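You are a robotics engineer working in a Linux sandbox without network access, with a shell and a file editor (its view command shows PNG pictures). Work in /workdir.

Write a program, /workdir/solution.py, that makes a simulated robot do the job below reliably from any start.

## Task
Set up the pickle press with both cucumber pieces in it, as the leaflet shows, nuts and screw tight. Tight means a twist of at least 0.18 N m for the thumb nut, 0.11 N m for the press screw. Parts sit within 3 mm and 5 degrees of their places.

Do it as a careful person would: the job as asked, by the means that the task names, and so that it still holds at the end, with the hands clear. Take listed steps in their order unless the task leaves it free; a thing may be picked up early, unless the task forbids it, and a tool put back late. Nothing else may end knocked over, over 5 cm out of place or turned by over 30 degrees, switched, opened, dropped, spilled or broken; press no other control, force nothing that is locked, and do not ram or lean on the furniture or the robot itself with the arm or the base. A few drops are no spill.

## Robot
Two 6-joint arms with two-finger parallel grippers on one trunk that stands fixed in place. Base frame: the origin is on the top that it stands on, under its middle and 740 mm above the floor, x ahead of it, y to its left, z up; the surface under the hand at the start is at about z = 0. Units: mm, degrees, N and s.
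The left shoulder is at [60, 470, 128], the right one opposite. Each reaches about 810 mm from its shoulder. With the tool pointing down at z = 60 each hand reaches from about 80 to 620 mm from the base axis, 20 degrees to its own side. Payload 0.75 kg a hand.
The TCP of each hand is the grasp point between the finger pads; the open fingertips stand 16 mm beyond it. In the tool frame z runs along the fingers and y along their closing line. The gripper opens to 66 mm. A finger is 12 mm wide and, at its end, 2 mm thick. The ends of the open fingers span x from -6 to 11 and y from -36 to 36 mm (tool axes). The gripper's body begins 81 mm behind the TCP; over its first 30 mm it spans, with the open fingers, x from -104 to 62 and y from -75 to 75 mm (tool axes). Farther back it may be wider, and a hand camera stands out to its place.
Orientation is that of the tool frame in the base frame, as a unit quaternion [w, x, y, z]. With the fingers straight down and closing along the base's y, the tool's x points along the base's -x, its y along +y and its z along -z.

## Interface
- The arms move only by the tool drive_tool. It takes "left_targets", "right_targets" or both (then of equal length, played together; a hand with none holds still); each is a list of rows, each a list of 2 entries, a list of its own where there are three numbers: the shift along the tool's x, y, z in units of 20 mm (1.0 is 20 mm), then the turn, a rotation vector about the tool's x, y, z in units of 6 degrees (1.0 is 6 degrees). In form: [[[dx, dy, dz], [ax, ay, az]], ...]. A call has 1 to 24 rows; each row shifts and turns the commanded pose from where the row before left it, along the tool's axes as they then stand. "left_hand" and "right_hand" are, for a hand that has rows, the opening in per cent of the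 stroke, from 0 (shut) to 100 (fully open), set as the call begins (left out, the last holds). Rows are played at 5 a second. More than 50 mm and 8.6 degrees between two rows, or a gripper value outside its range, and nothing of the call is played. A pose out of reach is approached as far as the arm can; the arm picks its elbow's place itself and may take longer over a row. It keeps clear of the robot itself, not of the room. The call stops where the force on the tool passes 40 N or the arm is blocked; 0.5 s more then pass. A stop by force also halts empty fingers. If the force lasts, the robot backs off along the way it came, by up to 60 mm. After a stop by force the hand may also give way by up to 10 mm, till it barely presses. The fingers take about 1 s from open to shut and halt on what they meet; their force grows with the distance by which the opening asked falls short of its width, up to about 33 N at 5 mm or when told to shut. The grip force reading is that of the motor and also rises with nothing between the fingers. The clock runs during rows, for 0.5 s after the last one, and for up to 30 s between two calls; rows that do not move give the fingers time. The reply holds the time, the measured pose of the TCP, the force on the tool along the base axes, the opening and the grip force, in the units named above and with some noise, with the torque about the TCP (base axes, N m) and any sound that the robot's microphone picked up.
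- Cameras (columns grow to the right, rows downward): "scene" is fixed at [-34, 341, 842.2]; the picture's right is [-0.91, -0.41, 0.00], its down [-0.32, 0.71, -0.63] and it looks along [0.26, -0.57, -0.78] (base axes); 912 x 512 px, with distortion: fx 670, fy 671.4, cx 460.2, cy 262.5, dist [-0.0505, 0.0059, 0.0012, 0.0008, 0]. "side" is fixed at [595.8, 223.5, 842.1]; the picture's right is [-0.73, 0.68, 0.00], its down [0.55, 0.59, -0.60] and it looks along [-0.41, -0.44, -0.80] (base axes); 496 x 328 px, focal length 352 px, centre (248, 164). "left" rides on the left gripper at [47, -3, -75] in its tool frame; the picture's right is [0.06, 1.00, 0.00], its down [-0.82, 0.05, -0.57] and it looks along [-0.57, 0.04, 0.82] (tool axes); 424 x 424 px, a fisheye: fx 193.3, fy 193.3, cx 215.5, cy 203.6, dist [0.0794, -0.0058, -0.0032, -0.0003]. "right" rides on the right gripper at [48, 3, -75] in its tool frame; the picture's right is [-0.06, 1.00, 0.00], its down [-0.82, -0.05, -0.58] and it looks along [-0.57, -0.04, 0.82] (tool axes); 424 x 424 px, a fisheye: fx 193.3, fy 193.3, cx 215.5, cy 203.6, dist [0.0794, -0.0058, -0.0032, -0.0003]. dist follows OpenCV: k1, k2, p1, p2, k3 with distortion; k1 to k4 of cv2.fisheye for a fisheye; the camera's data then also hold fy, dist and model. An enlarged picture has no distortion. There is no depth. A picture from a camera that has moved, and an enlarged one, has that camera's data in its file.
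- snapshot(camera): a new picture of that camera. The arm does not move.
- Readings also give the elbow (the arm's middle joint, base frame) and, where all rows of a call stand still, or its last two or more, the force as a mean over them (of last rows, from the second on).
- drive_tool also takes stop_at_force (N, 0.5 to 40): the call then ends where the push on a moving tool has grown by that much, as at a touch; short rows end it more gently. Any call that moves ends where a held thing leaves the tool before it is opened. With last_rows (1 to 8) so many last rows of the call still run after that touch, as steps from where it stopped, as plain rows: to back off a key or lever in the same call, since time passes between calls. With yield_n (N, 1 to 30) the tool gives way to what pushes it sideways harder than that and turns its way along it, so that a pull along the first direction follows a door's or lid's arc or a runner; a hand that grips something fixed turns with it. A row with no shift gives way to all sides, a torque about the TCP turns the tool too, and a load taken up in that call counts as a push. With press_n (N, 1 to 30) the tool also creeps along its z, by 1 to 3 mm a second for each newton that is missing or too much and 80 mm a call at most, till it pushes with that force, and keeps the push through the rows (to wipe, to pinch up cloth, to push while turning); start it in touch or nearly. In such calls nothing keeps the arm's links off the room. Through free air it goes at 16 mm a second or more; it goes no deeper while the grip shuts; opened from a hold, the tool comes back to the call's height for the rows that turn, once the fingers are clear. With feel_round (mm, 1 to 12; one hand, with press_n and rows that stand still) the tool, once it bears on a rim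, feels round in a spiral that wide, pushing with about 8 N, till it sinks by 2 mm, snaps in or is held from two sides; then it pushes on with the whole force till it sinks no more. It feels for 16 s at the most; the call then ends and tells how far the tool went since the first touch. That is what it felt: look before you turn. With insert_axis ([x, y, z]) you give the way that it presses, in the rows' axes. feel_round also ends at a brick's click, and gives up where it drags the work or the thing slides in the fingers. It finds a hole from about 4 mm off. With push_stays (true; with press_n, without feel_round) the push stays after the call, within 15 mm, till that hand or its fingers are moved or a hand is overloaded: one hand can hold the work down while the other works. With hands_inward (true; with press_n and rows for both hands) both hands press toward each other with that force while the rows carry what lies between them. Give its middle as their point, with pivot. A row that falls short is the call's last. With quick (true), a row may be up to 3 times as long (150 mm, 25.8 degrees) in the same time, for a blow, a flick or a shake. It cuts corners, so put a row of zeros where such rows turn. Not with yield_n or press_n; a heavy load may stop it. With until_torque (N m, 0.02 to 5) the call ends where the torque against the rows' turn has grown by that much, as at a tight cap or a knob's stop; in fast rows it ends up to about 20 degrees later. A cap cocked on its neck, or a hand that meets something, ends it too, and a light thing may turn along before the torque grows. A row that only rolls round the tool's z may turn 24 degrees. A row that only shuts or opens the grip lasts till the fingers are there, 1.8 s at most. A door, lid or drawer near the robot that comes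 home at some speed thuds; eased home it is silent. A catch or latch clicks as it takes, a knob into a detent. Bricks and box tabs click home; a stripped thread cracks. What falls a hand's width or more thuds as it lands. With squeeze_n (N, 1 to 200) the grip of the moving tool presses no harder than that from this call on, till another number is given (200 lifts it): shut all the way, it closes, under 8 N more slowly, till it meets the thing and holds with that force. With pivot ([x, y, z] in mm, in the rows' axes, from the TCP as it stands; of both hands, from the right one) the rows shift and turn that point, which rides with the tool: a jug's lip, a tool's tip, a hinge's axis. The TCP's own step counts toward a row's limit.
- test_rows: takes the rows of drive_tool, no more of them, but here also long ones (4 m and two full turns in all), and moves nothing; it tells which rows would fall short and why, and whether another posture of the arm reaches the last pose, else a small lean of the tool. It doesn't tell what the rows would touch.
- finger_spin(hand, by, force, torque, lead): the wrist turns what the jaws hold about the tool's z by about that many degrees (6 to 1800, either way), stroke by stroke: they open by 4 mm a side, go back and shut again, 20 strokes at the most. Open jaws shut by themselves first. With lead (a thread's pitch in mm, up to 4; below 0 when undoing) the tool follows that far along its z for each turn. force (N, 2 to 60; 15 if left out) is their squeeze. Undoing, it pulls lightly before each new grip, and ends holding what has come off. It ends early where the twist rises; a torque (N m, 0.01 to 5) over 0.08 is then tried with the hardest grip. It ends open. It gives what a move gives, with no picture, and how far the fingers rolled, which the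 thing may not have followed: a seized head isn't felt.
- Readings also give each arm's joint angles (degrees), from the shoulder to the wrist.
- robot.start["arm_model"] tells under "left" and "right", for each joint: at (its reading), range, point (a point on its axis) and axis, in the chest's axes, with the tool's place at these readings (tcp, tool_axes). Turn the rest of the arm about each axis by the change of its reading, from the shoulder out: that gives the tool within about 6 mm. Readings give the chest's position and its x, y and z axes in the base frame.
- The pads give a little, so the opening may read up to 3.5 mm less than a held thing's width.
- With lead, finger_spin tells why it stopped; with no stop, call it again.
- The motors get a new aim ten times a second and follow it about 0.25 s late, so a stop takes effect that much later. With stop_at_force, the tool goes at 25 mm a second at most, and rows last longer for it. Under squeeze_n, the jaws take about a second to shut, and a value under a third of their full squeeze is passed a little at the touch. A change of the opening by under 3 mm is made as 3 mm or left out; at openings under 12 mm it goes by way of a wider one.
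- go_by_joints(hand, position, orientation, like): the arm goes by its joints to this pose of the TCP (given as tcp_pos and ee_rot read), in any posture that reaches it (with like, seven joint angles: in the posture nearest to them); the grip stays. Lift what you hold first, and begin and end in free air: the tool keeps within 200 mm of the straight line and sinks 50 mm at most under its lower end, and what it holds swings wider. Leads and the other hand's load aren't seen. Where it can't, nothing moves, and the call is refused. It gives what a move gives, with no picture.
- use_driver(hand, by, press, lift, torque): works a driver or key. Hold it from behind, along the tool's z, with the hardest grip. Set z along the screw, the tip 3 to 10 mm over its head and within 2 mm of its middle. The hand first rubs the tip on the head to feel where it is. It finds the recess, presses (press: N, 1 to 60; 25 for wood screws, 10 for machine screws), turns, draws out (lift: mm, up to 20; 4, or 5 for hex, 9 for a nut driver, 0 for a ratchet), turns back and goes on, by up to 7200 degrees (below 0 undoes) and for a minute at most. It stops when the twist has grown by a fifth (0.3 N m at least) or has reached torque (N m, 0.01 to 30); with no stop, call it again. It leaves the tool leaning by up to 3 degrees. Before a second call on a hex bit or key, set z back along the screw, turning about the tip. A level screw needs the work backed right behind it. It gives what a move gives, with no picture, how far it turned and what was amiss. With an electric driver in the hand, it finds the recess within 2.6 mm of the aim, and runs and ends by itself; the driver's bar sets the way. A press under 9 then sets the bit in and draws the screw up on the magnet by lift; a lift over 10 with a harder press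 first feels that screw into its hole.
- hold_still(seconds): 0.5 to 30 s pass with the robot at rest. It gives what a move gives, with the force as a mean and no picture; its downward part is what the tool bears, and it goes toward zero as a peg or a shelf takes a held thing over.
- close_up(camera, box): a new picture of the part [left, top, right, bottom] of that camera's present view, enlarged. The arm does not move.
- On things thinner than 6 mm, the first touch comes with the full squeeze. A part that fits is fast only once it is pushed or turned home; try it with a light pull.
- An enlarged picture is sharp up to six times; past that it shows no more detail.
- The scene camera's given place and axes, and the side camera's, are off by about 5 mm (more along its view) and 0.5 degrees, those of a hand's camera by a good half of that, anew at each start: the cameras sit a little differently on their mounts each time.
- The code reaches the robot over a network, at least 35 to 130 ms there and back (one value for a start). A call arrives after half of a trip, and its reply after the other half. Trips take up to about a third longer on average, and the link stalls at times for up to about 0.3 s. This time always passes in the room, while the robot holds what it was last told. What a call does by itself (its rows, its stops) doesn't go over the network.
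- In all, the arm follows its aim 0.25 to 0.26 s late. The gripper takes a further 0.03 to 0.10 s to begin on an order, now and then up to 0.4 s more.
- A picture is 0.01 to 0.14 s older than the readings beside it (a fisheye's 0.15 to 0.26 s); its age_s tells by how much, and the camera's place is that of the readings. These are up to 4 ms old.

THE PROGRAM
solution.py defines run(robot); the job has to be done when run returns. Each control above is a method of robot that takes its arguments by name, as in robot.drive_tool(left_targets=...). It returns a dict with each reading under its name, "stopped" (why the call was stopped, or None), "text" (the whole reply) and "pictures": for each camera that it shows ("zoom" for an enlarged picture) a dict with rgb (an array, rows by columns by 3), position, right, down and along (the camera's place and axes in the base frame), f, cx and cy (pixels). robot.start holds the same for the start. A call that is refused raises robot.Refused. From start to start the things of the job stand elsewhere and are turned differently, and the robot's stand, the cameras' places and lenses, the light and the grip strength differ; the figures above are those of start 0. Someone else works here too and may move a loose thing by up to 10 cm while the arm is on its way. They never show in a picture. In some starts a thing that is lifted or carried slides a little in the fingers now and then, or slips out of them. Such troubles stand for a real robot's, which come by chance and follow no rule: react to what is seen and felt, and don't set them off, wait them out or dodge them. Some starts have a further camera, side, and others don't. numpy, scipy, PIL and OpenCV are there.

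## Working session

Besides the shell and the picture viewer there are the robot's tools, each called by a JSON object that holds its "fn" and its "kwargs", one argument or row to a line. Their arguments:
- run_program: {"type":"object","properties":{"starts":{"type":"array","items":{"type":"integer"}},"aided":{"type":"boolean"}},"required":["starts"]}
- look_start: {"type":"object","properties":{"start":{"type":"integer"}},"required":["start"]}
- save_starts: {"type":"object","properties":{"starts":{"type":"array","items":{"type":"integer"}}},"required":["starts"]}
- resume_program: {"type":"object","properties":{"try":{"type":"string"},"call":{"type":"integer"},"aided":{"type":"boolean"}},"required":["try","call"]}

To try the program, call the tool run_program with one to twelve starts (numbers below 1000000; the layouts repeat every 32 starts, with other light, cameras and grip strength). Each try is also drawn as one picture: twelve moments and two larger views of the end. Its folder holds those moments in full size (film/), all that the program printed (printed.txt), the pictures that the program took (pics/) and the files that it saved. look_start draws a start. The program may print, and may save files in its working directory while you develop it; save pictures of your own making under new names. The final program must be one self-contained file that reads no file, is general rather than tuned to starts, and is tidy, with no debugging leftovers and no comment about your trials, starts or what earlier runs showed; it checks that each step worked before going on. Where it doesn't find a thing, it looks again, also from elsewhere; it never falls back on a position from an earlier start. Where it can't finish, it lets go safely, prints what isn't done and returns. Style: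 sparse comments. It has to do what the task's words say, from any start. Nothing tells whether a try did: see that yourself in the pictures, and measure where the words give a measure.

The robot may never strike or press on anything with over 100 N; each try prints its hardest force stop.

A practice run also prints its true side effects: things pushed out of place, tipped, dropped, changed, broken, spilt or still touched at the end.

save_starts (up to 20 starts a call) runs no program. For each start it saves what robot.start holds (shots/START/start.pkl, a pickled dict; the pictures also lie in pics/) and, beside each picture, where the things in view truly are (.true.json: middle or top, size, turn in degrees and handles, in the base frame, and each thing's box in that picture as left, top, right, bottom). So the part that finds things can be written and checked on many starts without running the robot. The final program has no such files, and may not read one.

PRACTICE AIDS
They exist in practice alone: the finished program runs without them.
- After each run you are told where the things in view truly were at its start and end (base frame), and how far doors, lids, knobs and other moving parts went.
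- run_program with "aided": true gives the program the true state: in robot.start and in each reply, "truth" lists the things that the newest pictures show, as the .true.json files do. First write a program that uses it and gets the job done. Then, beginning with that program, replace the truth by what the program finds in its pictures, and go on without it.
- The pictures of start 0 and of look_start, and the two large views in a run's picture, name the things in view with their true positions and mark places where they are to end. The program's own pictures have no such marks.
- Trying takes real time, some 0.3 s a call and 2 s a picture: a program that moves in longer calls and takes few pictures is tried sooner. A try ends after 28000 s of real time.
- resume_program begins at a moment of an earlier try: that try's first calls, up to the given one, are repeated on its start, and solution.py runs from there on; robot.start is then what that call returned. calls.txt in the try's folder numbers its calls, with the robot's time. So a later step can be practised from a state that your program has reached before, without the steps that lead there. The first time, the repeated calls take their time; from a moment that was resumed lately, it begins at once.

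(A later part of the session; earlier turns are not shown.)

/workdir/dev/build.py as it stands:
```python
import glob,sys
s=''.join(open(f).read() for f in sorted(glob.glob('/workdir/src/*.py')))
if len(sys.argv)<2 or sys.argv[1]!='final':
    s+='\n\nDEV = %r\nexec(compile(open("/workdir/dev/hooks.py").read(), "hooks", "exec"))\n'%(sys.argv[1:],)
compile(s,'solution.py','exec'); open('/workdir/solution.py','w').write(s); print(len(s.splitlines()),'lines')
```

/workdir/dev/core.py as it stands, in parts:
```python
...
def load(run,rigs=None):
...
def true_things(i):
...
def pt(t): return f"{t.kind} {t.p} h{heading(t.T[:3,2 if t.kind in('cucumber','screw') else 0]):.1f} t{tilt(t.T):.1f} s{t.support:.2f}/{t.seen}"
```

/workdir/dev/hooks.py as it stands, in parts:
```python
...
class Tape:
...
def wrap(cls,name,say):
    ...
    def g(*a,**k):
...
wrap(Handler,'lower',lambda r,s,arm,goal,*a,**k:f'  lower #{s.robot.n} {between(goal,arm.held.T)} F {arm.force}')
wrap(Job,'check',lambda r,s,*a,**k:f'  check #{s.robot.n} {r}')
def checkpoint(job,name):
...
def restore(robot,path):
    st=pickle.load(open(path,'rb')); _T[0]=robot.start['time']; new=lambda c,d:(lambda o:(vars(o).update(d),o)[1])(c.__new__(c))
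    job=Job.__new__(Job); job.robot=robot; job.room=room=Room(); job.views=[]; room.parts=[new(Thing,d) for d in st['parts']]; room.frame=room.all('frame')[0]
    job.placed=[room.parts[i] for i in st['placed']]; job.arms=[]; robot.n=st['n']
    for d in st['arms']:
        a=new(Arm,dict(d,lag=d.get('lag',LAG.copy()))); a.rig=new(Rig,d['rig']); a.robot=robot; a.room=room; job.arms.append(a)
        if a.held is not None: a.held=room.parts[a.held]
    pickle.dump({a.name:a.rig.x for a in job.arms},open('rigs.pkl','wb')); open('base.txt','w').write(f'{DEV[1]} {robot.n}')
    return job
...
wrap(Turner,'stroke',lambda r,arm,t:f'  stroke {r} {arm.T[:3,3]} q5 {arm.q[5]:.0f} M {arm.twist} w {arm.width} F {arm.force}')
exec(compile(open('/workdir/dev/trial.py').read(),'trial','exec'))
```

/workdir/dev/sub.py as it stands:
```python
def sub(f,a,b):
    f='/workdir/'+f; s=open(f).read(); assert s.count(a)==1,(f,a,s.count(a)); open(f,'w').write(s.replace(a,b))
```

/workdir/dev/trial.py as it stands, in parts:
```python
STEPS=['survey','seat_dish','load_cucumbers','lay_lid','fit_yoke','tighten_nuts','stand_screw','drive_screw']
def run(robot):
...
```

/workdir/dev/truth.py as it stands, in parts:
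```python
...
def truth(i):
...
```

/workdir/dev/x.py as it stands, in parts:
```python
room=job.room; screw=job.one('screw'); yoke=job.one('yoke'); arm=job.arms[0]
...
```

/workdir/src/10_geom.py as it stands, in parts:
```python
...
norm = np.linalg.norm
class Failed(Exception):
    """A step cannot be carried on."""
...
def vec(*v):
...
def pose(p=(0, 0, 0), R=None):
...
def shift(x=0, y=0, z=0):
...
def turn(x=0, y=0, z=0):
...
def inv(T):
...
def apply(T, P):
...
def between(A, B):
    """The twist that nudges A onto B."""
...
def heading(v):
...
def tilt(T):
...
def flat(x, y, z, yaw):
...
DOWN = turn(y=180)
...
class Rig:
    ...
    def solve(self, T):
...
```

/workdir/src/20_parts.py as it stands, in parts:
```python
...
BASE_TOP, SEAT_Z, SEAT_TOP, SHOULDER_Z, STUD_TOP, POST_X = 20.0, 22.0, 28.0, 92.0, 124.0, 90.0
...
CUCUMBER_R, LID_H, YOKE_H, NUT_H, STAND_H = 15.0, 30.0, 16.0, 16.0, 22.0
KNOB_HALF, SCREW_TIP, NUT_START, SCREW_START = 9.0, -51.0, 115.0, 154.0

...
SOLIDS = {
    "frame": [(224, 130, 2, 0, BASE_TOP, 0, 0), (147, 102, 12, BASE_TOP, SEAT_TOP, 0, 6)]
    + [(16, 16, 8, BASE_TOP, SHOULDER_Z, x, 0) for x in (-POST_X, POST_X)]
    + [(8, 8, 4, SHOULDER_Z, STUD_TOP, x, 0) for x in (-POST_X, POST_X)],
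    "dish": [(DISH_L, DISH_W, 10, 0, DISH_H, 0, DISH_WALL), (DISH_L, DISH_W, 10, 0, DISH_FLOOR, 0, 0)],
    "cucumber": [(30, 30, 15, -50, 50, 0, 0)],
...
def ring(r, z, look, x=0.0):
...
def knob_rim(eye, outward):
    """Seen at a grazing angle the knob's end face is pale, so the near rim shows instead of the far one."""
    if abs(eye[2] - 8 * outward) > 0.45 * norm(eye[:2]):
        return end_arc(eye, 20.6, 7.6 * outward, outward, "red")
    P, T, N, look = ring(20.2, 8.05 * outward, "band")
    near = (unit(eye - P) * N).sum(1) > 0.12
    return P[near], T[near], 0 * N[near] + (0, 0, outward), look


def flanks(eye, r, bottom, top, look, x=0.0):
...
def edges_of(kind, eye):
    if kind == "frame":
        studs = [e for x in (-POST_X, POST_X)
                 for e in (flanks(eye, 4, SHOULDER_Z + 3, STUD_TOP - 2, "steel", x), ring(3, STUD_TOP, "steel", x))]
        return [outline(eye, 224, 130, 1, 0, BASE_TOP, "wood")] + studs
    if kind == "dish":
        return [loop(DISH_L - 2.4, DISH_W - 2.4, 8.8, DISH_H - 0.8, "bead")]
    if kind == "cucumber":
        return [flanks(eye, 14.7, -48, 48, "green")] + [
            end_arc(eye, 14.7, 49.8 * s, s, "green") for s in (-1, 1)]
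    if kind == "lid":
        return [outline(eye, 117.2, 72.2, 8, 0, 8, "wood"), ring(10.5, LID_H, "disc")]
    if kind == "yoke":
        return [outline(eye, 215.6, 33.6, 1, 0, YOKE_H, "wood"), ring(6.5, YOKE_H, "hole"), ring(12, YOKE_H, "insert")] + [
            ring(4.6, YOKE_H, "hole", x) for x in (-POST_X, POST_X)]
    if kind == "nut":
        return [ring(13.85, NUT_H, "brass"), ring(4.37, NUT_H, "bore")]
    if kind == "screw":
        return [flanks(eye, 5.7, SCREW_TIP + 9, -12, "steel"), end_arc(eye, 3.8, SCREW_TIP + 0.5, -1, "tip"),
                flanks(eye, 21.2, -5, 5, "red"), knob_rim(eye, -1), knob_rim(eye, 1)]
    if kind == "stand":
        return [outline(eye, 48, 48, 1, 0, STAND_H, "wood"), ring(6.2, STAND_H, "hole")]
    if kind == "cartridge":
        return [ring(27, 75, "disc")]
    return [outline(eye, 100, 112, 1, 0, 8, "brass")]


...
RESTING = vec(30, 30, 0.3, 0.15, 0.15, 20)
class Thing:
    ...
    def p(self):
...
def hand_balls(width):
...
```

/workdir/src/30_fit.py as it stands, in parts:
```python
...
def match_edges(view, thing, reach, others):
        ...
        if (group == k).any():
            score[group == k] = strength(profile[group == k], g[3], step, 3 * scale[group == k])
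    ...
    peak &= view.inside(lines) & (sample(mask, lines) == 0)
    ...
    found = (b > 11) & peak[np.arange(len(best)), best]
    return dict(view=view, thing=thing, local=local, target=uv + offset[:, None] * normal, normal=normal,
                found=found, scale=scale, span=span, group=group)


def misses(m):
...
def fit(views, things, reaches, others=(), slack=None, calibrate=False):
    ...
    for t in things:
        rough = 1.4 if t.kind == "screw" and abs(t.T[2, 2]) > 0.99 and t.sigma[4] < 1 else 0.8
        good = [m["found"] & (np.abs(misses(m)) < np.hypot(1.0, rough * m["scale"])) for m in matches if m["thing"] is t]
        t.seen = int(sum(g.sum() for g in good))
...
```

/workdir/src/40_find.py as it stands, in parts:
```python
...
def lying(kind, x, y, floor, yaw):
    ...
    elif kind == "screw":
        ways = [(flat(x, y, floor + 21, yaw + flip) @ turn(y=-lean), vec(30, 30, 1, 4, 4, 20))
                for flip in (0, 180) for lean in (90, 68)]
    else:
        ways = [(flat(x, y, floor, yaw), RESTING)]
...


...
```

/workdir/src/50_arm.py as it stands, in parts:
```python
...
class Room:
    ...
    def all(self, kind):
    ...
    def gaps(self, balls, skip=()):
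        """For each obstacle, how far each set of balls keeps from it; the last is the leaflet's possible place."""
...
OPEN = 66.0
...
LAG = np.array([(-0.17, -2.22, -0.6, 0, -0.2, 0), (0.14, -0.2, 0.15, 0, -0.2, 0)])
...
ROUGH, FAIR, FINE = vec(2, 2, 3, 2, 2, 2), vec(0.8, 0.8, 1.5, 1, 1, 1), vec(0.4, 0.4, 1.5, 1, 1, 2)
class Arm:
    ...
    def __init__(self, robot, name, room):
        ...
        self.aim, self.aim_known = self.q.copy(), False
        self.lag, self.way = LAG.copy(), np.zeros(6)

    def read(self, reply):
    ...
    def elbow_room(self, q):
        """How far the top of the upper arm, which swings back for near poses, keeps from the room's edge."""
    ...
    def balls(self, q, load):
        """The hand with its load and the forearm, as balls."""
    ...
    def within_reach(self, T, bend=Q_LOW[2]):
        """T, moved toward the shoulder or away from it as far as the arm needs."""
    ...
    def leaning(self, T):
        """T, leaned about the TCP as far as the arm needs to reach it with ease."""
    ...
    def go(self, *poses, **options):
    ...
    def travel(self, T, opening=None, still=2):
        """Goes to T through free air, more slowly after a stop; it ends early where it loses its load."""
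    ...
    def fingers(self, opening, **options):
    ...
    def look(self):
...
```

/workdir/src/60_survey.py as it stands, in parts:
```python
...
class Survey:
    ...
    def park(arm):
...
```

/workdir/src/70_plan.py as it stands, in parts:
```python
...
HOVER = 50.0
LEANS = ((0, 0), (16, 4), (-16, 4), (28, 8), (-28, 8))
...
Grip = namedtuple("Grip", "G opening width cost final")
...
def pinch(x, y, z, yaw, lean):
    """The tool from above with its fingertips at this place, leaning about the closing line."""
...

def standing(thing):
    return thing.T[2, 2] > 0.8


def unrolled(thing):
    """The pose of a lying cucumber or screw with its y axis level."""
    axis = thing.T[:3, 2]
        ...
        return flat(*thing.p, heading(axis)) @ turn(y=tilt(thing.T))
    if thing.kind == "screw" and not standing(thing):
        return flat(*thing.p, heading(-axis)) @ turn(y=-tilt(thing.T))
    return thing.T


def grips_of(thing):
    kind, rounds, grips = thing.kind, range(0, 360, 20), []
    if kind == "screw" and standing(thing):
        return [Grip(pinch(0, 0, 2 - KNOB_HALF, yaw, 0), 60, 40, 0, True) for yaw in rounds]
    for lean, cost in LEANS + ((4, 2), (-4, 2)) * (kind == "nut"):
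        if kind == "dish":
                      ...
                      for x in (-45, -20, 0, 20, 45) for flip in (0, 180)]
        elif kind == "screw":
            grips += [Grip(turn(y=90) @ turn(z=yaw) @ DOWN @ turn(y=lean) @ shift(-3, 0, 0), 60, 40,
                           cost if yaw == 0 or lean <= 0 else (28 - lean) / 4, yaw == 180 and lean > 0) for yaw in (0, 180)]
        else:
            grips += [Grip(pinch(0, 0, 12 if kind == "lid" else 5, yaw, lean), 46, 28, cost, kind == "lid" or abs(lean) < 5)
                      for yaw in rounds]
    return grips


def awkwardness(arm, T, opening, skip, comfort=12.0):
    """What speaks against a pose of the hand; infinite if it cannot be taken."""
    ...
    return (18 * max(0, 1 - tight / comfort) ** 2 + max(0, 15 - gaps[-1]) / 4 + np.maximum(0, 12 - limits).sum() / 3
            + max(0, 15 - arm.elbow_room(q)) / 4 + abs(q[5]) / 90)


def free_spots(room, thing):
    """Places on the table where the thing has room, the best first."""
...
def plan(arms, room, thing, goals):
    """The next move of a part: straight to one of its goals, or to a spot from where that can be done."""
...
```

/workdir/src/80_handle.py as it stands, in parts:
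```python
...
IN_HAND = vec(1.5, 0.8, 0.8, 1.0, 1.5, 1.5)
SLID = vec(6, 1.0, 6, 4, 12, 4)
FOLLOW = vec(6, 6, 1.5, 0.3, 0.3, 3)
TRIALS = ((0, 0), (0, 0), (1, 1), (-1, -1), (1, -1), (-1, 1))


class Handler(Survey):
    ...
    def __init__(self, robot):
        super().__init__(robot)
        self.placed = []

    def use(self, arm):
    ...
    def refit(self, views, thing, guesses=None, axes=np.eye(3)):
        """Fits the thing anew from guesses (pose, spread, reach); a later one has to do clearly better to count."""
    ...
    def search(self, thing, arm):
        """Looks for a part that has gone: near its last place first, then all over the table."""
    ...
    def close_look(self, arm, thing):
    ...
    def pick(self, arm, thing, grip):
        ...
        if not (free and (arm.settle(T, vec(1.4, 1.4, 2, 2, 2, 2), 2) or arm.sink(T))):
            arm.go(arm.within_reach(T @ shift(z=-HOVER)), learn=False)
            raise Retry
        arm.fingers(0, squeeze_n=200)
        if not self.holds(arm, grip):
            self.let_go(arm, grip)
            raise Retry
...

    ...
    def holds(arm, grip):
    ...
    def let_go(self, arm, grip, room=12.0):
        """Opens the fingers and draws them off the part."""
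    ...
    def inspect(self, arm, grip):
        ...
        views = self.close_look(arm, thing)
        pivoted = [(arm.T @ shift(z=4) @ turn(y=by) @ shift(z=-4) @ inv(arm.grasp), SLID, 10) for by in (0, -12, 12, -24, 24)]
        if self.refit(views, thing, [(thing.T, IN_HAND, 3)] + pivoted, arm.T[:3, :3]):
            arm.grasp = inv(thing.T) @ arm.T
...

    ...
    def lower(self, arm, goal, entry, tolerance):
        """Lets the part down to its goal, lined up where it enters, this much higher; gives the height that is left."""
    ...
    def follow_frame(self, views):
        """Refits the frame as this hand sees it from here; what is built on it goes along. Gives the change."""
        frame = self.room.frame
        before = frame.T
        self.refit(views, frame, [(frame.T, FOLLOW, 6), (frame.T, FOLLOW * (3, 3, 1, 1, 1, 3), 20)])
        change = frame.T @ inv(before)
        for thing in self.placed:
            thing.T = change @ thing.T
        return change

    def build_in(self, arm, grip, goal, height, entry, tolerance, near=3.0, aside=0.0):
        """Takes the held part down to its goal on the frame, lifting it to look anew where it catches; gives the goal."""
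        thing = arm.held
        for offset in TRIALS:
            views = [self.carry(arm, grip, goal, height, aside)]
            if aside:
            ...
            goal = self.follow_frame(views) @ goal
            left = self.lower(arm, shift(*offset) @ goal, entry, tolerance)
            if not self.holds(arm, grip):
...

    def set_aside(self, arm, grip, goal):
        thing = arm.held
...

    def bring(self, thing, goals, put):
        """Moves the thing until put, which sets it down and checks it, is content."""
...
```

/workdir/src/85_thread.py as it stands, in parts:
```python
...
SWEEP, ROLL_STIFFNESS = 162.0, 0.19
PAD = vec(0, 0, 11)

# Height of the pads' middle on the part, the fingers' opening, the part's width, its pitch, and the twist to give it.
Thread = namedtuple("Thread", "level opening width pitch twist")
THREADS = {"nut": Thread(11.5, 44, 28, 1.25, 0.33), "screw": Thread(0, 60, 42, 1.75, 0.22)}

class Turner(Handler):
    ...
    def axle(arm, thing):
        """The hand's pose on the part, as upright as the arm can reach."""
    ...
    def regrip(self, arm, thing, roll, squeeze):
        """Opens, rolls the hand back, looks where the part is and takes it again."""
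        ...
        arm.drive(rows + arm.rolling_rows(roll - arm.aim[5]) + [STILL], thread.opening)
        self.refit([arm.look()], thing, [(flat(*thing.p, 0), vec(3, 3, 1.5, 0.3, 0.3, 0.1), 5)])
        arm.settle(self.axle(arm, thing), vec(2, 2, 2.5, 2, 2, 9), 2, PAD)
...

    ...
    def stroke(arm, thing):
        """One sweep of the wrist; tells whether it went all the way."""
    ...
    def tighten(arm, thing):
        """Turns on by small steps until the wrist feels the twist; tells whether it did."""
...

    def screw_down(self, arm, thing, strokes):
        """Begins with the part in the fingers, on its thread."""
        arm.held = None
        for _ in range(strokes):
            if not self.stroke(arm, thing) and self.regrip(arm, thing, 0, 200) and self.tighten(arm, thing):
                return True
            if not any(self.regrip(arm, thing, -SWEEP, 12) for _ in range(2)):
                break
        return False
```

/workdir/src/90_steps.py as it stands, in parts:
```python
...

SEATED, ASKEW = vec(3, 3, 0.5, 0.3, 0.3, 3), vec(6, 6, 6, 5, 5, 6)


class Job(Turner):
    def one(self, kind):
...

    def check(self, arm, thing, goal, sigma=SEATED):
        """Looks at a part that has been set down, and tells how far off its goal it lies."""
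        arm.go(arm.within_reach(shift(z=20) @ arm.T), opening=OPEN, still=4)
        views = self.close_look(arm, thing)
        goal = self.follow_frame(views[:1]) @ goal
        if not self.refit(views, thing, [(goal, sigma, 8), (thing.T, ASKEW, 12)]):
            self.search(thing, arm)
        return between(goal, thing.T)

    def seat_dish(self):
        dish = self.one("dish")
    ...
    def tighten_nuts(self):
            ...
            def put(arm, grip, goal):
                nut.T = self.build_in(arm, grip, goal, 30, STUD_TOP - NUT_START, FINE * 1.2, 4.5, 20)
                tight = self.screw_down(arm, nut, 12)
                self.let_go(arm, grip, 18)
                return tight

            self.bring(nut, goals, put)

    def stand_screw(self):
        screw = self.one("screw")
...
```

```bash
cd /workdir && python3 - <<'E'
import sys; sys.path.insert(0,'dev')
from sub import sub
sub('src/20_parts.py','ring(20.2, 8.05 * outward, "band")','ring(20.2, 8.2 * outward, "band")')
sub('src/40_find.py','vec(30, 30, 1, 4, 4, 20))\n                for flip','vec(30, 30, 1, 1.5, 1.5, 20))\n                for flip')
E
python3 /tmp/t3.py | tail -32 | cut -c1-200
```

```text
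025_start37 405 true 15 | 16.7 [ 417.1 -120.5  123.1] 0.96 | 16.2 [ 413.5 -120.5  124. ] 0.83 | 11.0 [ 411.4 -120.5  121.3] 0.73 | 19.9 [ 418.  -120.5  125. ] 0.84 [ -1.9   0.6   1.   -0.1 -21.    0.3
025_start37 419 true 9 | 9.5 [ 405.7 -119.8  109.7] 0.91 | 11.5 [ 403.6 -119.8  111.9] 0.83 | 11.1 [ 406.2 -119.9  110.6] 0.89 | 11.9 [ 406.6 -119.9  110.9] 0.87 [ -2.    0.6   2.2   0.  -19.3  -0. ]
027_start37 408 true 3 | 2.5 [ 399.1 -122.1  129.2] 0.97 | 3.1 [ 399.  -122.1  129.4] 0.97 | 2.8 [ 399.  -122.1  129.3] 0.95 | 2.7 [ 399.1 -122.1  129.3] 0.95 [ 1.6  0.6 -0.8 -0.  -3.3  0.2]
027_start37 411 true 9 | 8.1 [ 392.3 -114.2  116.9] 0.95 | 9.3 [ 392.3 -114.2  117.4] 0.94 | 8.1 [ 392.  -114.2  116.9] 0.94 | 8.3 [ 392.  -114.2  117. ] 0.95 [ 1.5  0.5 -0.7 -0.1 -3.4  0.3]
029_start37 417 true 1 | -0.0 [ 392.7 -113.8  114.4] 0.97 | 0.6 [ 392.3 -113.7  114.6] 0.94 | 0.4 [ 392.4 -113.7  114.5] 0.95 | 0.2 [ 392.5 -113.8  114.5] 0.97 [ 1.6  0.5 -1.1 -0.1 -3.8  0.2]
029_start37 420 true 2 | -0.2 [ 394.9 -114.1  105. ] 0.99 | 0.4 [ 394.6 -114.   105.2] 0.97 | 0.0 [ 394.5 -114.   105.1] 0.98 | 0.1 [ 394.7 -114.   105.1] 0.97 [ 1.6  0.5 -1.2 -0.  -4.1  0.1]
029_start37 425 true 0 | -0.6 [ 394.7 -115.3  102.5] 0.98 | 0.1 [ 394.5 -115.4  102.8] 0.95 | -0.4 [ 394.5 -115.3  102.6] 0.98 | -0.4 [ 394.6 -115.3  102.6] 0.98 [ 1.5  0.5 -1.5 -0.4 -3.3  1.3]
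screw 0 39/40 out 0.05 mad 0.22
screw 2 17/17 out -0.00 mad 0.09
screw 3 17/17 out -0.01 mad 0.16
438 screw [ 394.75 -114.85  154.05] h57.8 t0.1 s0.89/48
438 screw [ 394.05 -114.92  154.2 ] h96.8 t0.1 s0.92/99
screw 0 36/36 out 0.10 mad 0.17
screw 1 12/12 out 0.12 mad 0.38
screw 2 6/12 out -0.06 mad 0.08
screw 3 23/24 out -0.00 mad 0.25
screw 4 22/24 out -0.02 mad 0.25
442 screw [ 395.43 -115.41  154.21] h9.7 t0.0 s0.71/20
442 screw [ 397.52 -115.06  150.75] h-174.3 t0.0 s0.68/38
screw 2 11/12 out -0.22 mad 0.11
screw 3 8/14 out 0.32 mad 0.38
screw 4 19/30 out -0.13 mad 0.35
445 screw [ 395.32 -115.18  154.56] h-105.6 t0.0 s0.67/12
445 screw [ 395.4  -115.26  154.86] h-113.5 t0.0 s0.81/29
screw 1 30/36 out -0.20 mad 0.50
screw [ 206.44 -348.06   20.84] h-57.3 t91.3 s0.90/101
screw 0 33/40 out 0.10 mad 0.22
screw 1 12/12 out -0.41 mad 0.04
screw 2 12/12 out -0.14 mad 0.05
screw 3 23/24 out 0.11 mad 0.33
screw 4 22/24 out 0.14 mad 0.25
```

```bash
cd /workdir && python3 - <<'E'
import sys; sys.path.insert(0,'dev')
from sub import sub
sub('src/20_parts.py','ring(20.2, 8.2 * outward, "band")','ring(20.2, 8.3 * outward, "band")')
sub('src/20_parts.py','flanks(eye, 5.7, SCREW_TIP + 9','flanks(eye, 5.8, SCREW_TIP + 9')
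sub('src/20_parts.py','SCREW_TIP + 0.5, -1, "tip"','SCREW_TIP + 0.7, -1, "tip"')
f='src/30_fit.py'
sub(f,'''        rough = 1.4 if t.kind == "screw" and abs(t.T[2, 2]) > 0.99 and t.sigma[4] < 1 else 0.8
        good = [m["found"] & (np.abs(misses(m)) < np.hypot(1.0, rough * m["scale"])) for m in matches if m["thing"] is t]''','''        good = [m["found"] & (np.abs(misses(m)) < m["near"]) for m in matches if m["thing"] is t]''')
sub(f,'''    return dict(view=view, thing=thing, local=local, target=uv + offset[:, None] * normal, normal=normal,
                found=found, scale=scale, span=span, group=group)''','''    near = np.hypot(1, scale * np.array([LOBES if g[3] == "red" else 0.8 for g in groups])[group])
    return dict(view=view, thing=thing, local=local, target=uv + offset[:, None] * normal, normal=normal,
                found=found, scale=scale, span=span, near=near, group=group)''')
sub('src/20_parts.py',"KNOB_HALF, SCREW_TIP, NUT_START, SCREW_START = 9.0, -51.0, 115.0, 154.0","KNOB_HALF, LOBES, SCREW_TIP = 9.0, 1.4, -51.0\nNUT_START, NUT_END, SCREW_START, SCREW_END = 115.0, 108.0, 154.0, 137.0")
f='src/80_handle.py'
sub(f,'''        pivoted = [(arm.T @ shift(z=4) @ turn(y=by) @ shift(z=-4) @ inv(arm.grasp), SLID, 10) for by in (0, -12, 12, -24, 24)]
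        if self.refit(views, thing, [(thing.T, IN_HAND, 3)] + pivoted, arm.T[:3, :3]):''','''        guesses = [(thing.T, PIVOTING, 6) if thing.kind == "screw" else (thing.T, IN_HAND, 3)]
        guesses += [(arm.T @ shift(z=4) @ turn(y=by) @ shift(z=-4) @ inv(arm.grasp), SLID, 10) for by in (0, -12, 12, -24, 24)]
        if self.refit(views, thing, guesses, arm.T[:3, :3]):''')
sub(f,'''SLID = vec(6, 1.0, 6, 4, 12, 4)''','''PIVOTING = vec(3, 0.8, 3, 1, 12, 1.5)
SLID = vec(6, 1.0, 6, 4, 12, 4)''')
sub(f,'''        self.placed = []
''','''        self.placed, self.guide = [], None
''')
sub(f,'''        """Refits the frame as this hand sees it from here; what is built on it goes along. Gives the change."""
        frame = self.room.frame
        before = frame.T
        self.refit(views, frame, [(frame.T, FOLLOW, 6), (frame.T, FOLLOW * (3, 3, 1, 1, 1, 3), 20)])
        change = frame.T @ inv(before)
        for thing in self.placed:
            thing.T = change @ thing.T
        return change
''','''        """Refits the frame, or a guide on it, as this hand sees it; all that is built goes along. Gives the change."""
        guide = self.guide or self.room.frame
        before = guide.T
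        self.refit(views, guide, [(before, FOLLOW, 6), (before, FOLLOW * (3, 3, 1, 1, 1, 3), 20)])
        change, guide.T = guide.T @ inv(before), before
        for thing in [self.room.frame] + self.placed:
            thing.T = change @ thing.T
        return change
''')
sub(f,"near=3.0, aside=0.0):","near=3.0, aside=0.0, trials=TRIALS):")
sub(f,'''        for offset in TRIALS:
''','''        for ahead, across in trials:
''')
sub(f,'''            left = self.lower(arm, shift(*offset) @ goal, entry, tolerance)''','''            offset = apply(turn(z=heading(goal[:3, 3] - views[0].origin)), (ahead, across, 0))
            left = self.lower(arm, pose(offset) @ goal, entry, tolerance)''')
sub(f,'''            arm.go(arm.within_reach(T @ shift(z=-HOVER)), learn=False)
            raise Retry
        arm.fingers(0, squeeze_n=200)
        if not self.holds(arm, grip):
''','''            arm.failures.append(T)
            arm.go(arm.within_reach(T @ shift(z=-HOVER)), learn=False)
            raise Retry
        arm.fingers(0, squeeze_n=200)
        if not self.holds(arm, grip):
            arm.failures.append(T)
''')
sub('src/50_arm.py',"        self.lag, self.way = LAG.copy(), np.zeros(6)\n","        self.lag, self.way, self.failures = LAG.copy(), np.zeros(6), []\n")
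f='src/70_plan.py'
sub(f,"+ max(0, 15 - arm.elbow_room(q)) / 4 + abs(q[5]) / 90)","+ max(0, 15 - arm.elbow_room(q)) / 4 + abs(q[5]) / 90 + 10 * sum(norm(between(T, F)) < 14 for F in arm.failures))")
sub(f,'''def standing(thing):
    return thing.T[2, 2] > 0.8


''','''def capsized(thing):
    return thing.kind == "screw" and thing.T[2, 2] < -0.8


''')
sub(f,'''    if thing.kind == "screw" and not standing(thing):
''','''    if capsized(thing):
        return flat(*thing.p, heading(thing.p - (60, np.copysign(470, thing.p[1]), 0))) @ turn(x=180)
    if thing.kind == "screw":
''')
sub(f,'''    if kind == "screw" and standing(thing):
        return [Grip(pinch(0, 0, 2 - KNOB_HALF, yaw, 0), 60, 40, 0, True) for yaw in rounds]
''','''    if capsized(thing):
        grips = [Grip(turn(x=180) @ pinch(0, 0, 18, yaw + flip, lean), 30, 12, abs(yaw) / 5, False)
                 for yaw in (0, 20, -20) for flip in (0, 180) for lean in (-45, 45)]
''')
sub(f,"shift(-3, 0, 0), 60, 40,","shift(-3, 0, -3), 60, 42,")
sub('src/40_find.py','''                for flip in (0, 180) for lean in (90, 68)]
''','''                for flip in (0, 180) for lean in (90, 68)] + [(shift(x, y, floor + KNOB_HALF) @ turn(x=180), RESTING)]
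''')
sub('dev/hooks.py',"job.views=[];","job.views=[]; job.guide=None;")
sub('dev/hooks.py',"dict(d,lag=d.get('lag',LAG.copy()))","dict(d,failures=[])")
sub('dev/hooks.py',"room.parts=[new(Thing,d) for d in st['parts']]","room.parts=[new(Thing,dict(d,solids=SOLIDS[d['kind']])) for d in st['parts']]")
sub('dev/trial.py',",'stand_screw','drive_screw']",",'tighten_screw']")

f='src/85_thread.py'
sub(f,'''# Height of the pads' middle on the part, the fingers' opening, the part's width, its pitch, and the twist to give it.
Thread = namedtuple("Thread", "level opening width pitch twist")
THREADS = {"nut": Thread(11.5, 44, 28, 1.25, 0.33), "screw": Thread(0, 60, 42, 1.75, 0.22)}''','''# Height of the pads' middle on the part, the fingers' opening, the part's width, its pitch, the twist to give it,
# and its height on the frame when it is home.
Thread = namedtuple("Thread", "level opening width pitch twist home")
THREADS = {"nut": Thread(11.5, 44, 28, 1.25, 0.33, NUT_END), "screw": Thread(-1, 58, 42, 1.75, 0.22, SCREW_END)}''')
sub(f,'''    def screw_down(self, arm, thing, strokes):
        """Begins with the part in the fingers, on its thread."""
        arm.held = None
        for _ in range(strokes):
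            if not self.stroke(arm, thing) and self.regrip(arm, thing, 0, 200) and self.tighten(arm, thing):
                return True
            if not any(self.regrip(arm, thing, -SWEEP, 12) for _ in range(2)):
                break
        return False
''','''    def straddle(self, arm, thing):
        """Brings the open fingers down beside a part that sits on its thread."""
        self.use(arm)
        T = self.axle(arm, thing)
        arm.travel(arm.within_reach(T @ turn(z=-arm.q[5]) @ shift(z=-HOVER)), OPEN, still=4)
        self.refit([arm.look()], thing, [(flat(*thing.p, 0), ON_THREAD, 8)])
        arm.go(self.axle(arm, thing), pace=15)

    def screw_down(self, arm, thing):
        """Turns the part until it is tight; tells whether it came to that."""
        if not arm.held:
            self.straddle(arm, thing)
        for _ in range(16):
            if not (arm.held or any(self.regrip(arm, thing, -SWEEP, 12) for _ in range(2))):
                break
            arm.held = None
            if not self.stroke(arm, thing) and self.regrip(arm, thing, 0, 200) and self.tighten(arm, thing):
                return True
        return False

    def fasten(self, arm, thing, start):
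        """Runs a part home from the start of its thread; tells whether it stayed on the thread."""
        thread = THREADS[thing.kind]
        home = apply(inv(self.room.frame.T), start[:3, 3]) * (1, 1, 0) + (0, 0, thread.home)
        for _ in range(3):
            tight = self.screw_down(arm, thing)
            self.let_go(arm, thread, 18)
            off = self.check(arm, thing, self.room.frame.T @ pose(home), ON_THREAD)
            if norm(off[:2]) > 6:
                return False
            if tight and off[2] < 4:
                return True
        raise Failed(f"the {thing.kind} does not get tight")
''')
sub(f,"[(flat(*thing.p, 0), vec(3, 3, 1.5, 0.3, 0.3, 0.1), 5)]","[(flat(*thing.p, 0), ON_THREAD, 5)]")
sub(f,"PAD = vec(0, 0, 11)\n","PAD = vec(0, 0, 11)\nON_THREAD = vec(3, 3, 1.5, 0.3, 0.3, 0.1)\n")

f='src/90_steps.py'
chk='''    def check(self, arm, thing, goal, sigma=SEATED):
        """Looks at a part that has been set down, and tells how far off its goal it lies."""
        arm.go(arm.within_reach(shift(z=20) @ arm.T), opening=OPEN, still=4)
        views = self.close_look(arm, thing)
        goal = self.follow_frame(views[:1]) @ goal
        if not self.refit(views, thing, [(goal, sigma, 8), (thing.T, ASKEW, 12)]):
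            self.search(thing, arm)
        return between(goal, thing.T)

'''
sub(f,chk,'')
sub(f,"SEATED, ASKEW = vec(3, 3, 0.5, 0.3, 0.3, 3), vec(6, 6, 6, 5, 5, 6)\n\n\n","")
sub('src/80_handle.py',"    def set_aside(self",chk+"    def set_aside(self")
sub('src/80_handle.py',"FOLLOW = vec(6, 6, 1.5, 0.3, 0.3, 3)\n","FOLLOW = vec(6, 6, 1.5, 0.3, 0.3, 3)\nSEATED, ASKEW = vec(3, 3, 0.5, 0.3, 0.3, 3), vec(6, 6, 6, 5, 5, 6)\n")
sub(f,'''                tight = self.screw_down(arm, nut, 12)
                self.let_go(arm, grip, 18)
                return tight
''','''                return self.fasten(arm, nut, nut.T)
''')
s=open(f).read(); s=s[:s.index("    def stand_screw")]+'''    def tighten_screw(self):
        screw, yoke = self.one("screw"), self.one("yoke")
        self.guide = yoke

        def put(arm, grip, goal):
            trials = [(ahead, 0) for ahead in (0, 0, 2.5, -2.5, 5, -5, 0)]
            goal = self.build_in(arm, grip, goal, 20, 4.5, FINE * (1.2, 1.2, 1, 2, 2, 2), 2.5, trials=trials)
            self.let_go(arm, grip, 18)
            if norm(self.check(arm, screw, goal, ON_THREAD)[:3]) > 6:
                return False
            return self.fasten(min(self.arms, key=lambda a: norm(a.shoulder - screw.p)), screw, screw.T)

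        self.bring(screw, lambda: [yoke.T @ flat(0, 0, SCREW_START - SHOULDER_Z, yaw) for yaw in range(0, 360, 15)], put)

    def abandon(self):
        """Puts down what a hand still holds and takes the hands away."""
        for arm in self.arms:
            try:
                if arm.held:
                    for _, spot in free_spots(self.room, arm.held):
                        if awkwardness(arm, spot @ arm.grasp, arm.width, [arm.held]) < np.inf:
                            arm.travel(arm.leaning(shift(z=25) @ spot @ arm.grasp))
                            self.lower(arm, spot, 2, ROUGH)
                            break
                arm.held = None
                arm.fingers(OPEN)
                arm.go(arm.within_reach(arm.T @ shift(z=-30)), learn=False)
                self.park(arm)
            except (Failed, self.robot.Refused) as error:
                print(f"The {arm.name} hand could not be taken away: {error}.")


def run(robot):
    job = Job(robot)
    steps = [("find the parts", job.survey), ("seat the dish", job.seat_dish), ("lay in the cucumbers", job.load_cucumbers),
             ("lay on the lid", job.lay_lid), ("fit the yoke", job.fit_yoke), ("tighten the nuts", job.tighten_nuts),
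             ("tighten the press screw", job.tighten_screw)]
    for done, (_, step) in enumerate(steps):
        try:
            step()
        except (Failed, robot.Refused) as error:
            print(f"Stopped: {error}. Not done: {', '.join(name for name, _ in steps[done:])}.")
            job.abandon()
            return
    for arm in job.arms:
        job.park(arm)
    print("The pickle press is set up.")
'''
open(f,'w').write(s)
sub('dev/hooks.py',"wrap(Job,'check'","wrap(Handler,'check'")
sub('dev/plantest.py',"'stand_screw','drive_screw'","'tighten_screw'")
E
cat dev/plantest.py | head -3 >/dev/null; (python3 dev/plantest.py $(seq 0 15) > /tmp/p0.txt 2>&1 & python3 dev/plantest.py $(seq 16 31) > /tmp/p1.txt 2>&1; wait); cat /tmp/p0.txt /tmp/p1.txt
```

```text
0 [ 395 -170] di:r5/16 cu:r2/0 cu:r8/0 li:r3/0 yo:r1/0 nu:r3/4 nu:r*24/28 nu:r0/0 sc:r3/28
1 [295 -70] di:l1/0 cu:l2/0 cu:l16/16 li:r2/0 yo:r1/0 nu:r*24/28 nu:r0/0 nu:r*20/16 nu:r0/0 sc:r5/16
2 [345 -70] di:l3/0 cu:l3/0 cu:l*19/0 cu:r2/0 li:r8/0 yo:r1/0 nu:r0/0 nu:r2/4 sc:r2/28
3 [345 -70] di:l7/16 cu:l2/0 cu:r14/22 li:r2/0 yo:r1/0 nu:r0/0 nu:r*24/28 nu:l0/0 sc:r2/28
4 [395 -70] di:l5/16 cu:l6/0 cu:r2/0 li:r2/0 yo:r1/0 nu:r0/0 nu:r*18/0 nu:l2/4 sc:r2/28
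5 [ 395 -120] di:l9/28 cu:r7/15 cu:r15/0 li:r3/0 yo:r1/0 nu:r0/0 nu:r0/0 sc:r8/16
6 [ 345 -120] di:l7/16 cu:l12/16 cu:r2/0 li:r2/0 yo:r1/0 nu:r0/0 nu:r0/0 sc:r*25/28 sc:r2/28
7 [345 -70] di:l4/0 cu:l2/0 cu:l*19/0 cu:r2/0 li:r2/0 yo:r1/0 nu:r0/0 nu:r2/4 sc:r6/28
8 [345 -70] di:l3/0 cu:r1/0 cu:r20/16 li:r8/0 yo:r0/0 nu:r0/0 nu:r2/4 sc:r10/16
9 [ 345 -170] di:r1/0 cu:r2/0 cu:r8/0 li:r3/0 yo:l14/28 nu:r0/0 nu:r*19/16 nu:r0/0 sc:r*21/16 sc:r2/28
10 [345 -70] di:l3/0 cu:l5/0 cu:l*21/0 cu:r2/0 li:r2/0 yo:r1/0 nu:r0/0 nu:r2/4 screw FAIL
11 [ 395 -170] di:r7/16 cu:l*23/0 cu:r8/15 cu:r2/0 li:r3/0 yo:r1/0 nu:r2/0 nu:r6/0 sc:r4/28
12 [ 395 -120] di:l9/28 cu:r22/22 cu:r2/0 li:r3/0 yo:r1/0 nu:r*24/28 nu:r0/0 nu:r4/4 sc:r2/28
13 [345 -70] di:l3/0 cu:r1/0 cu:l*18/0 cu:r2/0 li:r3/0 yo:r1/0 nu:r0/0 nu:r10/4 sc:r13/16
14 [345 -70] di:l3/0 cu:r1/0 cu:r20/16 li:r5/16 yo:r1/0 nu:r0/0 nu:l0/0 sc:r2/28
15 [345 -70] di:l3/0 cu:l2/0 cu:l*18/0 cu:r2/0 li:r2/0 yo:r12/0 nu:r0/0 nu:r*21/16 nu:l0/0 sc:r2/28
16 [ 345 -120] di:r5/16 cu:r2/0 cu:l*20/0 cu:r2/0 li:r2/0 yo:r7/0 nu:r0/0 nu:r0/0 sc:r2/28
17 [ 345 -120] di:l7/16 cu:r2/0 cu:r17/22 li:r13/16 yo:r1/0 nu:r0/0 nu:r0/0 sc:r18/16
18 [395 -70] di:l5/16 cu:r1/0 cu:l*24/0 cu:r2/0 li:r2/0 yo:r1/0 nu:r0/0 nu:r*19/0 nu:l2/4 sc:r1/28
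19 [345 -70] di:l2/0 cu:r2/0 cu:r18/16 li:r2/0 yo:r1/0 nu:r*20/16 nu:r0/0 nu:r2/4 screw FAIL
20 [395 -70] di:l5/16 cu:l6/0 cu:r2/0 li:r3/0 yo:r1/0 nu:r2/4 nu:r*18/0 nu:l2/4 sc:r2/28
21 [345 -70] di:l3/0 cu:l2/0 cu:l*24/0 cu:r2/0 li:r2/0 yo:r0/0 nu:r*19/16 nu:r0/0 nu:r3/4 sc:r2/28
22 [395 -70] di:l5/16 cu:l6/0 cu:r2/0 li:r2/0 yo:r1/0 nu:r1/0 nu:r*19/0 nu:l2/4 sc:r2/28
23 [ 395 -120] di:l24/28 cu:r2/0 cu:l*21/0 cu:r2/0 li:r5/0 yo:r1/0 nu:r*24/28 nu:r0/0 nu:r0/0 sc:r10/16
24 [ 395 -120] di:l9/28 cu:r2/0 cu:l*20/0 cu:r2/0 li:r2/0 yo:r1/0 nu:r0/0 nu:r0/0 sc:r2/28
25 [345 -70] di:l3/0 cu:l2/0 cu:r8/0 li:r2/0 yo:r1/0 nu:r0/0 nu:r2/4 sc:r2/28
26 [ 395 -120] di:l10/28 cu:l*24/0 cu:r8/15 cu:r8/0 li:r3/0 yo:r1/0 nu:r0/0 nu:r0/0 sc:r*19/0 sc:r2/28
27 [ 345 -120] di:l7/16 cu:r6/0 cu:r6/0 li:r5/0 yo:r1/0 nu:r*22/16 nu:r0/0 nu:r0/0 sc:l*16/0 sc:r1/28
28 [345 -70] di:l4/0 cu:l3/0 cu:l*18/0 cu:r2/0 li:r2/0 yo:r2/0 nu:r10/0 nu:r2/4 sc:r*17/0 sc:r1/28
29 [ 395 -120] di:r9/16 cu:r6/0 cu:r8/15 li:r2/0 yo:r1/0 nu:r0/0 nu:r0/0 sc:r2/28
30 [ 395 -120] di:l9/28 cu:r2/0 cu:r10/15 li:r17/16 yo:r1/0 nu:r0/0 nu:r0/0 sc:r2/28
31 [ 395 -120] di:l9/28 cu:r12/0 cu:r2/0 li:r2/0 yo:r9/0 nu:r0/0 nu:r0/0 sc:r2/28
```

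```bash
cd /workdir && cat > /tmp/t3.py <<'E'
import sys; sys.path.insert(0,'/workdir/dev')
from core import *
for i in (10,19):
    class R: start=pickle.load(open(f'/workdir/shots/{i}/start.pkl','rb'))
    job=Job(R); room=job.room; room.parts=[t for t in true_things(i) if t.kind in('frame','screw','stand','board')]; room.frame=room.all('frame')[0]
    s=job.one('screw'); print(i,pt(s),[pt(t) for t in room.parts if t.kind in('stand',)], [t for t in truth(i) if t['name']=='press screw'][0])
    s.T=unrolled(s); a=job.arms[0]
    for g in grips_of(s):
        T=s.T@g.G; q=a.rig.solve(T); print(g.final,round(180-tilt(T)),q.round(0),round(a.elbow_room(q)),a.room.gaps(a.balls(q,hand_balls(60)),[s]).round(0))
E
python3 /tmp/t3.py | cut -c1-330
```

```text
10 screw [ 110.51 -335.3    21.  ] h151.0 t90.0 s0.00/0 ['stand [ 250. -248.    0.] h-90.0 t0.0 s0.00/0'] {'name': 'press screw', 'centre': [128.0, -345.0, 21.0], 'size': [42.0, 42.0, 60.0], 'yaw': -29.0, 'tilt': 90, 'foot_top_z': [0.0, 42.0]}
False 0 [ 68. -27. 158.  -0.  48.  97.] -65 [429. 176.  84. 246. -26. 632. -18. 258.]
False 0 [ 71. -26. 158.   0.  48. -80.] -66 [427. 178.  88. 227. -25. 628. -18. 272.]
False 16 [ 46. -24. 159.  20.  51.  62.] -27 [438. 171.  75. 259. -25. 647.  10. 222.]
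True 16 [ 90. -20. 156. -17.  53. -49.] -42 [418. 184.  95. 205. -21. 613.  11. 270.]
False 16 [ 89. -21. 156. -18.  54. 129.] -47 [420. 182.  92. 227. -20. 616.   6. 272.]
False 16 [  48.  -24.  159.   20.   51. -116.] -32 [436. 172.  78. 255. -26. 644.   5. 259.]
False 28 [ 33. -16. 157.  30.  57.  41.] 15 [444. 163.  68. 269. -27. 655.  43. 198.]
True 28 [101. -11. 153. -25.  60. -33.] 2 [412. 188.  97. 193. -17. 603.  56. 270.]
False 28 [100. -13. 154. -25.  60. 145.] -5 [413. 186.  96. 211. -19. 606.  50. 271.]
False 28 [  34.  -17.  158.   30.   57. -137.] 9 [442. 165.  71. 265. -26. 652.  39. 242.]
19 screw [ 247.99 -273.7    16.  ] h-2.0 t90.0 s0.00/0 ['stand [ 288. -245.    0.] h-63.0 t0.0 s0.00/0'] {'name': 'press screw', 'centre': [228.0, -273.0, 16.0], 'size': [42.0, 42.0, 60.0], 'yaw': 178.0, 'tilt': 68, 'foot_top_z': [-17.0, 48.0], 'box': [-4, 47, 32, 88]}
False 0 [  47.   -1.  135.    0.   46. -131.] 57 [  0.  54. 304. 245.  91. 579.  98. 153.]
False 0 [ 46.  -0. 134.  -0.  46.  48.] 59 [  0.  52. 306. 261.  99. 581.  99. 126.]
False 16 [  57.   -5.  142.  -24.   36. -103.] 39 [ -0.  57. 292. 224.  73. 572.  86. 157.]
True 16 [ 38.   7. 127.  12.  59.  33.] 84 [ -3.  49. 313. 273. 111. 589. 117.  87.]
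False 16 [  39.    6.  127.   12.   59. -147.] 81 [ -2.  50. 311. 269. 106. 587. 116. 127.]
False 16 [ 56.  -5. 142. -23.  36.  76.] 40 [ -0.  56. 295. 241.  77. 573.  87. 159.]
False 28 [ 66.  -4. 147. -48.  36. -73.] 39 [ -1.  59. 284. 214.  58. 567.  90. 157.]
True 28 [ 34.  14. 121.  17.  70.  27.] 101 [ -4.  45. 318. 283. 120. 595. 130.  61.]
False 28 [  35.   13.  121.   17.   70. -153.] 99 [ -3.  47. 316. 279. 116. 593. 129. 108.]
False 28 [ 64.  -5. 146. -47.  36. 105.] 38 [ -0.  58. 286. 226.  62. 568.  89. 158.]
```

```bash
cd /workdir && python3 - <<'E'
import sys; sys.path.insert(0,'dev')
from sub import sub
f='src/70_plan.py'
sub(f,'''            grips += [Grip(turn(y=90) @ turn(z=yaw) @ DOWN @ turn(y=lean) @ shift(-3, 0, -3), 60, 42,
                           cost if yaw == 0 or lean <= 0 else (28 - lean) / 4, yaw == 180 and lean > 0) for yaw in (0, 180)]
''','''            for flip, (roll, opening, back) in itertools.product((0, 180), ((0, 60, 3), (0, 51, 3), (20, 52, 9), (-20, 52, 9))):
                final = flip == 180 and lean > 0
                G = turn(z=roll) @ turn(y=90) @ turn(z=flip) @ DOWN @ turn(y=lean) @ shift(-3, 0, -back)
                grips.append(Grip(G, opening, 42, ((28 - lean) / 4 if final else cost) + (60 - opening) / 3 + back - 3, final))
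''')
E
python3 dev/plantest.py 10 19 17 13 8 | sed 's/di:.*nu:[^ ]*//'; python3 /tmp/t3.py | head -42 | grep -v "^False 0"| cut -c1-130 | tail -32
```

```text
10 [345 -70]  sc:r20/34
19 [345 -70]  sc:r17/34
17 [ 345 -120]  sc:r14/34
13 [345 -70]  sc:r11/34
8 [345 -70]  sc:r9/16
False 16 [ 46. -24. 159.  20.  51.  62.] -27 [438. 171.  75. 259. -25. 647.  10. 222.]
False 25 [ 50.  -8. 147.  13.  65.  74.] 26 [406. 134.  56. 249.  -8. 622.  69. 206.]
False 25 [ 33. -41. 169.  33.  47.  37.] -48 [458. 192.  96. 274. -39. 668. -26. 236.]
True 16 [ 90. -20. 156. -17.  53. -49.] -42 [418. 184.  95. 205. -21. 613.  11. 270.]
True 16 [ 90. -20. 156. -17.  53. -49.] -42 [418. 184.  95. 205. -21. 613.  11. 270.]
True 25 [ 82.  -6. 145.  -9.  66. -66.] 27 [383. 162.  83. 176.  -1. 583.  83. 271.]
True 25 [109. -32. 165. -34.  51. -17.] -91 [450. 197. 101. 232. -35. 646. -46. 279.]
False 16 [ 89. -21. 156. -18.  54. 129.] -47 [420. 182.  92. 227. -20. 616.   6. 272.]
False 16 [ 89. -21. 156. -18.  54. 129.] -47 [420. 182.  92. 227. -20. 616.   6. 272.]
False 25 [ 81.  -7. 145.  -9.  66. 112.] 24 [385. 159.  79. 196.  -1. 586.  80. 272.]
False 25 [107. -34. 166. -33.  51. 161.] -101 [452. 197. 103. 249. -36. 650. -56. 281.]
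False 16 [  48.  -24.  159.   20.   51. -116.] -32 [436. 172.  78. 255. -26. 644.   5. 259.]
False 16 [  48.  -24.  159.   20.   51. -116.] -32 [436. 172.  78. 255. -26. 644.   5. 259.]
False 25 [  52.   -9.  147.   14.   65. -105.] 24 [404. 136.  59. 222.  -7. 609.  68. 247.]
False 25 [  36.  -43.  169.   32.   47. -138.] -62 [458. 194.  99. 272. -41. 667. -39. 269.]
False 28 [ 33. -16. 157.  30.  57.  41.] 15 [444. 163.  68. 269. -27. 655.  43. 198.]
False 28 [ 33. -16. 157.  30.  57.  41.] 15 [444. 163.  68. 269. -27. 655.  43. 198.]
False 34 [ 40.  -4. 147.  21.  67.  61.] 46 [416. 128.  51. 261. -10. 637.  81. 185.]
False 34 [ 16. -26. 167.  41.  56.  11.] 23 [458. 187.  89. 274. -40. 668.  35. 207.]
True 28 [101. -11. 153. -25.  60. -33.] 2 [412. 188.  97. 193. -17. 603.  56. 270.]
True 28 [101. -11. 153. -25.  60. -33.] 2 [412. 188.  97. 193. -17. 603.  56. 270.]
True 34 [ 92.  -1. 143. -15.  70. -55.] 54 [379. 170.  92. 168.  -0. 566. 111. 271.]
True 34 [118. -18. 161. -37.  58.  -3.] -22 [444. 197. 102. 214. -29. 630.  25. 280.]
False 28 [100. -13. 154. -25.  60. 145.] -5 [413. 186.  96. 211. -19. 606.  50. 271.]
False 28 [100. -13. 154. -25.  60. 145.] -5 [413. 186.  96. 211. -19. 606.  50. 271.]
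False 34 [ 91.  -2. 143. -16.  70. 124.] 49 [380. 167.  88. 170.  -0. 568. 106. 272.]
False 34 [117. -20. 162. -37.  59. 176.] -31 [446. 198. 102. 237. -33. 637.  16. 281.]
False 28 [  34.  -17.  158.   30.   57. -137.] 9 [442. 165.  71. 265. -26. 652.  39. 242.]
False 28 [  34.  -17.  158.   30.   57. -137.] 9 [442. 165.  71. 265. -26. 652.  39. 242.]
False 34 [  41.   -5.  147.   22.   68. -118.] 43 [413. 129.  53. 245.  -9. 624.  80. 231.]
False 34 [  18.  -29.  167.   41.   56. -166.] 16 [458. 189.  93. 275. -41. 669.  29. 249.]
19 screw [ 247.99 -273.7    16.  ] h-2.0 t90.0 s0.00/0 ['stand [ 288. -245.    0.] h-63.0 t0.0 s0.00/0'] {'name': 'press screw', '
```

```bash
cd /workdir && python3 - <<'E'
import sys; sys.path.insert(0,'dev')
from sub import sub
f='src/70_plan.py'
s=open(f).read()
a=s.index('        elif kind == "screw":\n'); b=s.index('        else:\n            grips += [Grip(pinch(0, 0, 12')
s=s[:a]+s[b:]
a=s.index('    if capsized(thing):\n        grips = ['); b=s.index('    for lean, cost in LEANS + ')
s=s[:a]+'    if kind == "screw":\n        return screw_grips()\n'+s[b:]
s=s.replace('''def grips_of(thing):''','''def screw_grips():
    """The screw can be stood up only with the hand leaning over its knob and the camera on the side of its shaft."""
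    grips = []
    for flip, roll in itertools.product((0, 180), (0, 20, -20)):
        def at(z, lean, back):
            return shift(z=z) @ turn(z=roll) @ turn(y=90 - lean) @ turn(z=flip) @ DOWN @ shift(-3, 0, -back)

        for (lean, cost), opening in itertools.product(LEANS, (52,) if roll else (60, 51)):
            final = flip == 180 and lean > 0
            cost = ((28 - lean) / 4 if final else cost) + (60 - opening) / 3 + abs(roll) / 3
            grips.append(Grip(at(0, lean, 9 if roll else 3), opening, 42, cost, final))
        grips += [Grip(at(-28, lean, 6), 26, 12, 4 + abs(roll) / 5 - lean / 4, False) for lean in (0, -20, -45)]
    return grips


def grips_of(thing):''')
open(f,'w').write(s)
sub(f,'''def capsized(thing):
    return thing.kind == "screw" and thing.T[2, 2] < -0.8


''','')
sub(f,"    if capsized(thing):\n",'    if thing.kind == "screw" and axis[2] < -0.8:\n')
sub(f,'"""The pose of a lying cucumber or screw with its y axis level."""','"""The pose of a cucumber or screw with its y axis level; a screw may also stand on its knob."""')
E
python3 dev/plantest.py 10 19 17 13 8 0 | sed 's/di:.*nu:[^ ]*//'; cat > /tmp/t3.py <<'E'
import sys; sys.path.insert(0,'/workdir/dev')
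from core import *
class R: start=pickle.load(open(f'/workdir/shots/5/start.pkl','rb'))
job=Job(R); room=job.room; room.parts=[t for t in true_things(5) if t.kind in('frame','screw','stand','board')]; room.frame=room.all('frame')[0]; s=job.one('screw')
for p in ((191,-161),(482,-94),(300,-100),(400,-300),(250,100),(200,-400)):
    s.T=shift(*p,9)@turn(x=180)
    try: m=plan(job.arms,room,s,[room.frame.T@flat(0,0,154,y) for y in range(0,360,15)]); print(p,m.arm.name,m.cost,m.final,180-tilt(s.T@m.grip.G),180-tilt(m.goal@m.grip.G),m.goal[:3,3],m.grip.width)
    except Failed as e: print(p,e)
E
python3 /tmp/t3.py; python3 dev/build.py tighten_screw 023_start37 tighten_nuts
```

```text
10 [345 -70]  sc:r21/34
19 [345 -70]  sc:r18/34
17 [ 345 -120]  sc:r15/34
13 [345 -70]  sc:r12/34
8 [345 -70]  sc:r9/16
0 [ 395 -170]  sc:r3/28
(191, -161) right 32.26829826091983 False 45.0 45.0 [ 180. -150.   21.] 12
(482, -94) no hand can bring the screw to its place
(300, -100) left 40.53630195917068 False 45.0 44.99999999999997 [280. -75.  21.] 12
(400, -300) right 46.58138454202283 False 45.0 45.0 [ 405. -325.   21.] 12
(250, 100) left 35.39071562859178 False 45.0 45.0 [180. 175.  21.] 12
(200, -400) right 32.91093965512324 False 45.0 45.0 [ 230. -375.   21.] 12
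1671 lines
```

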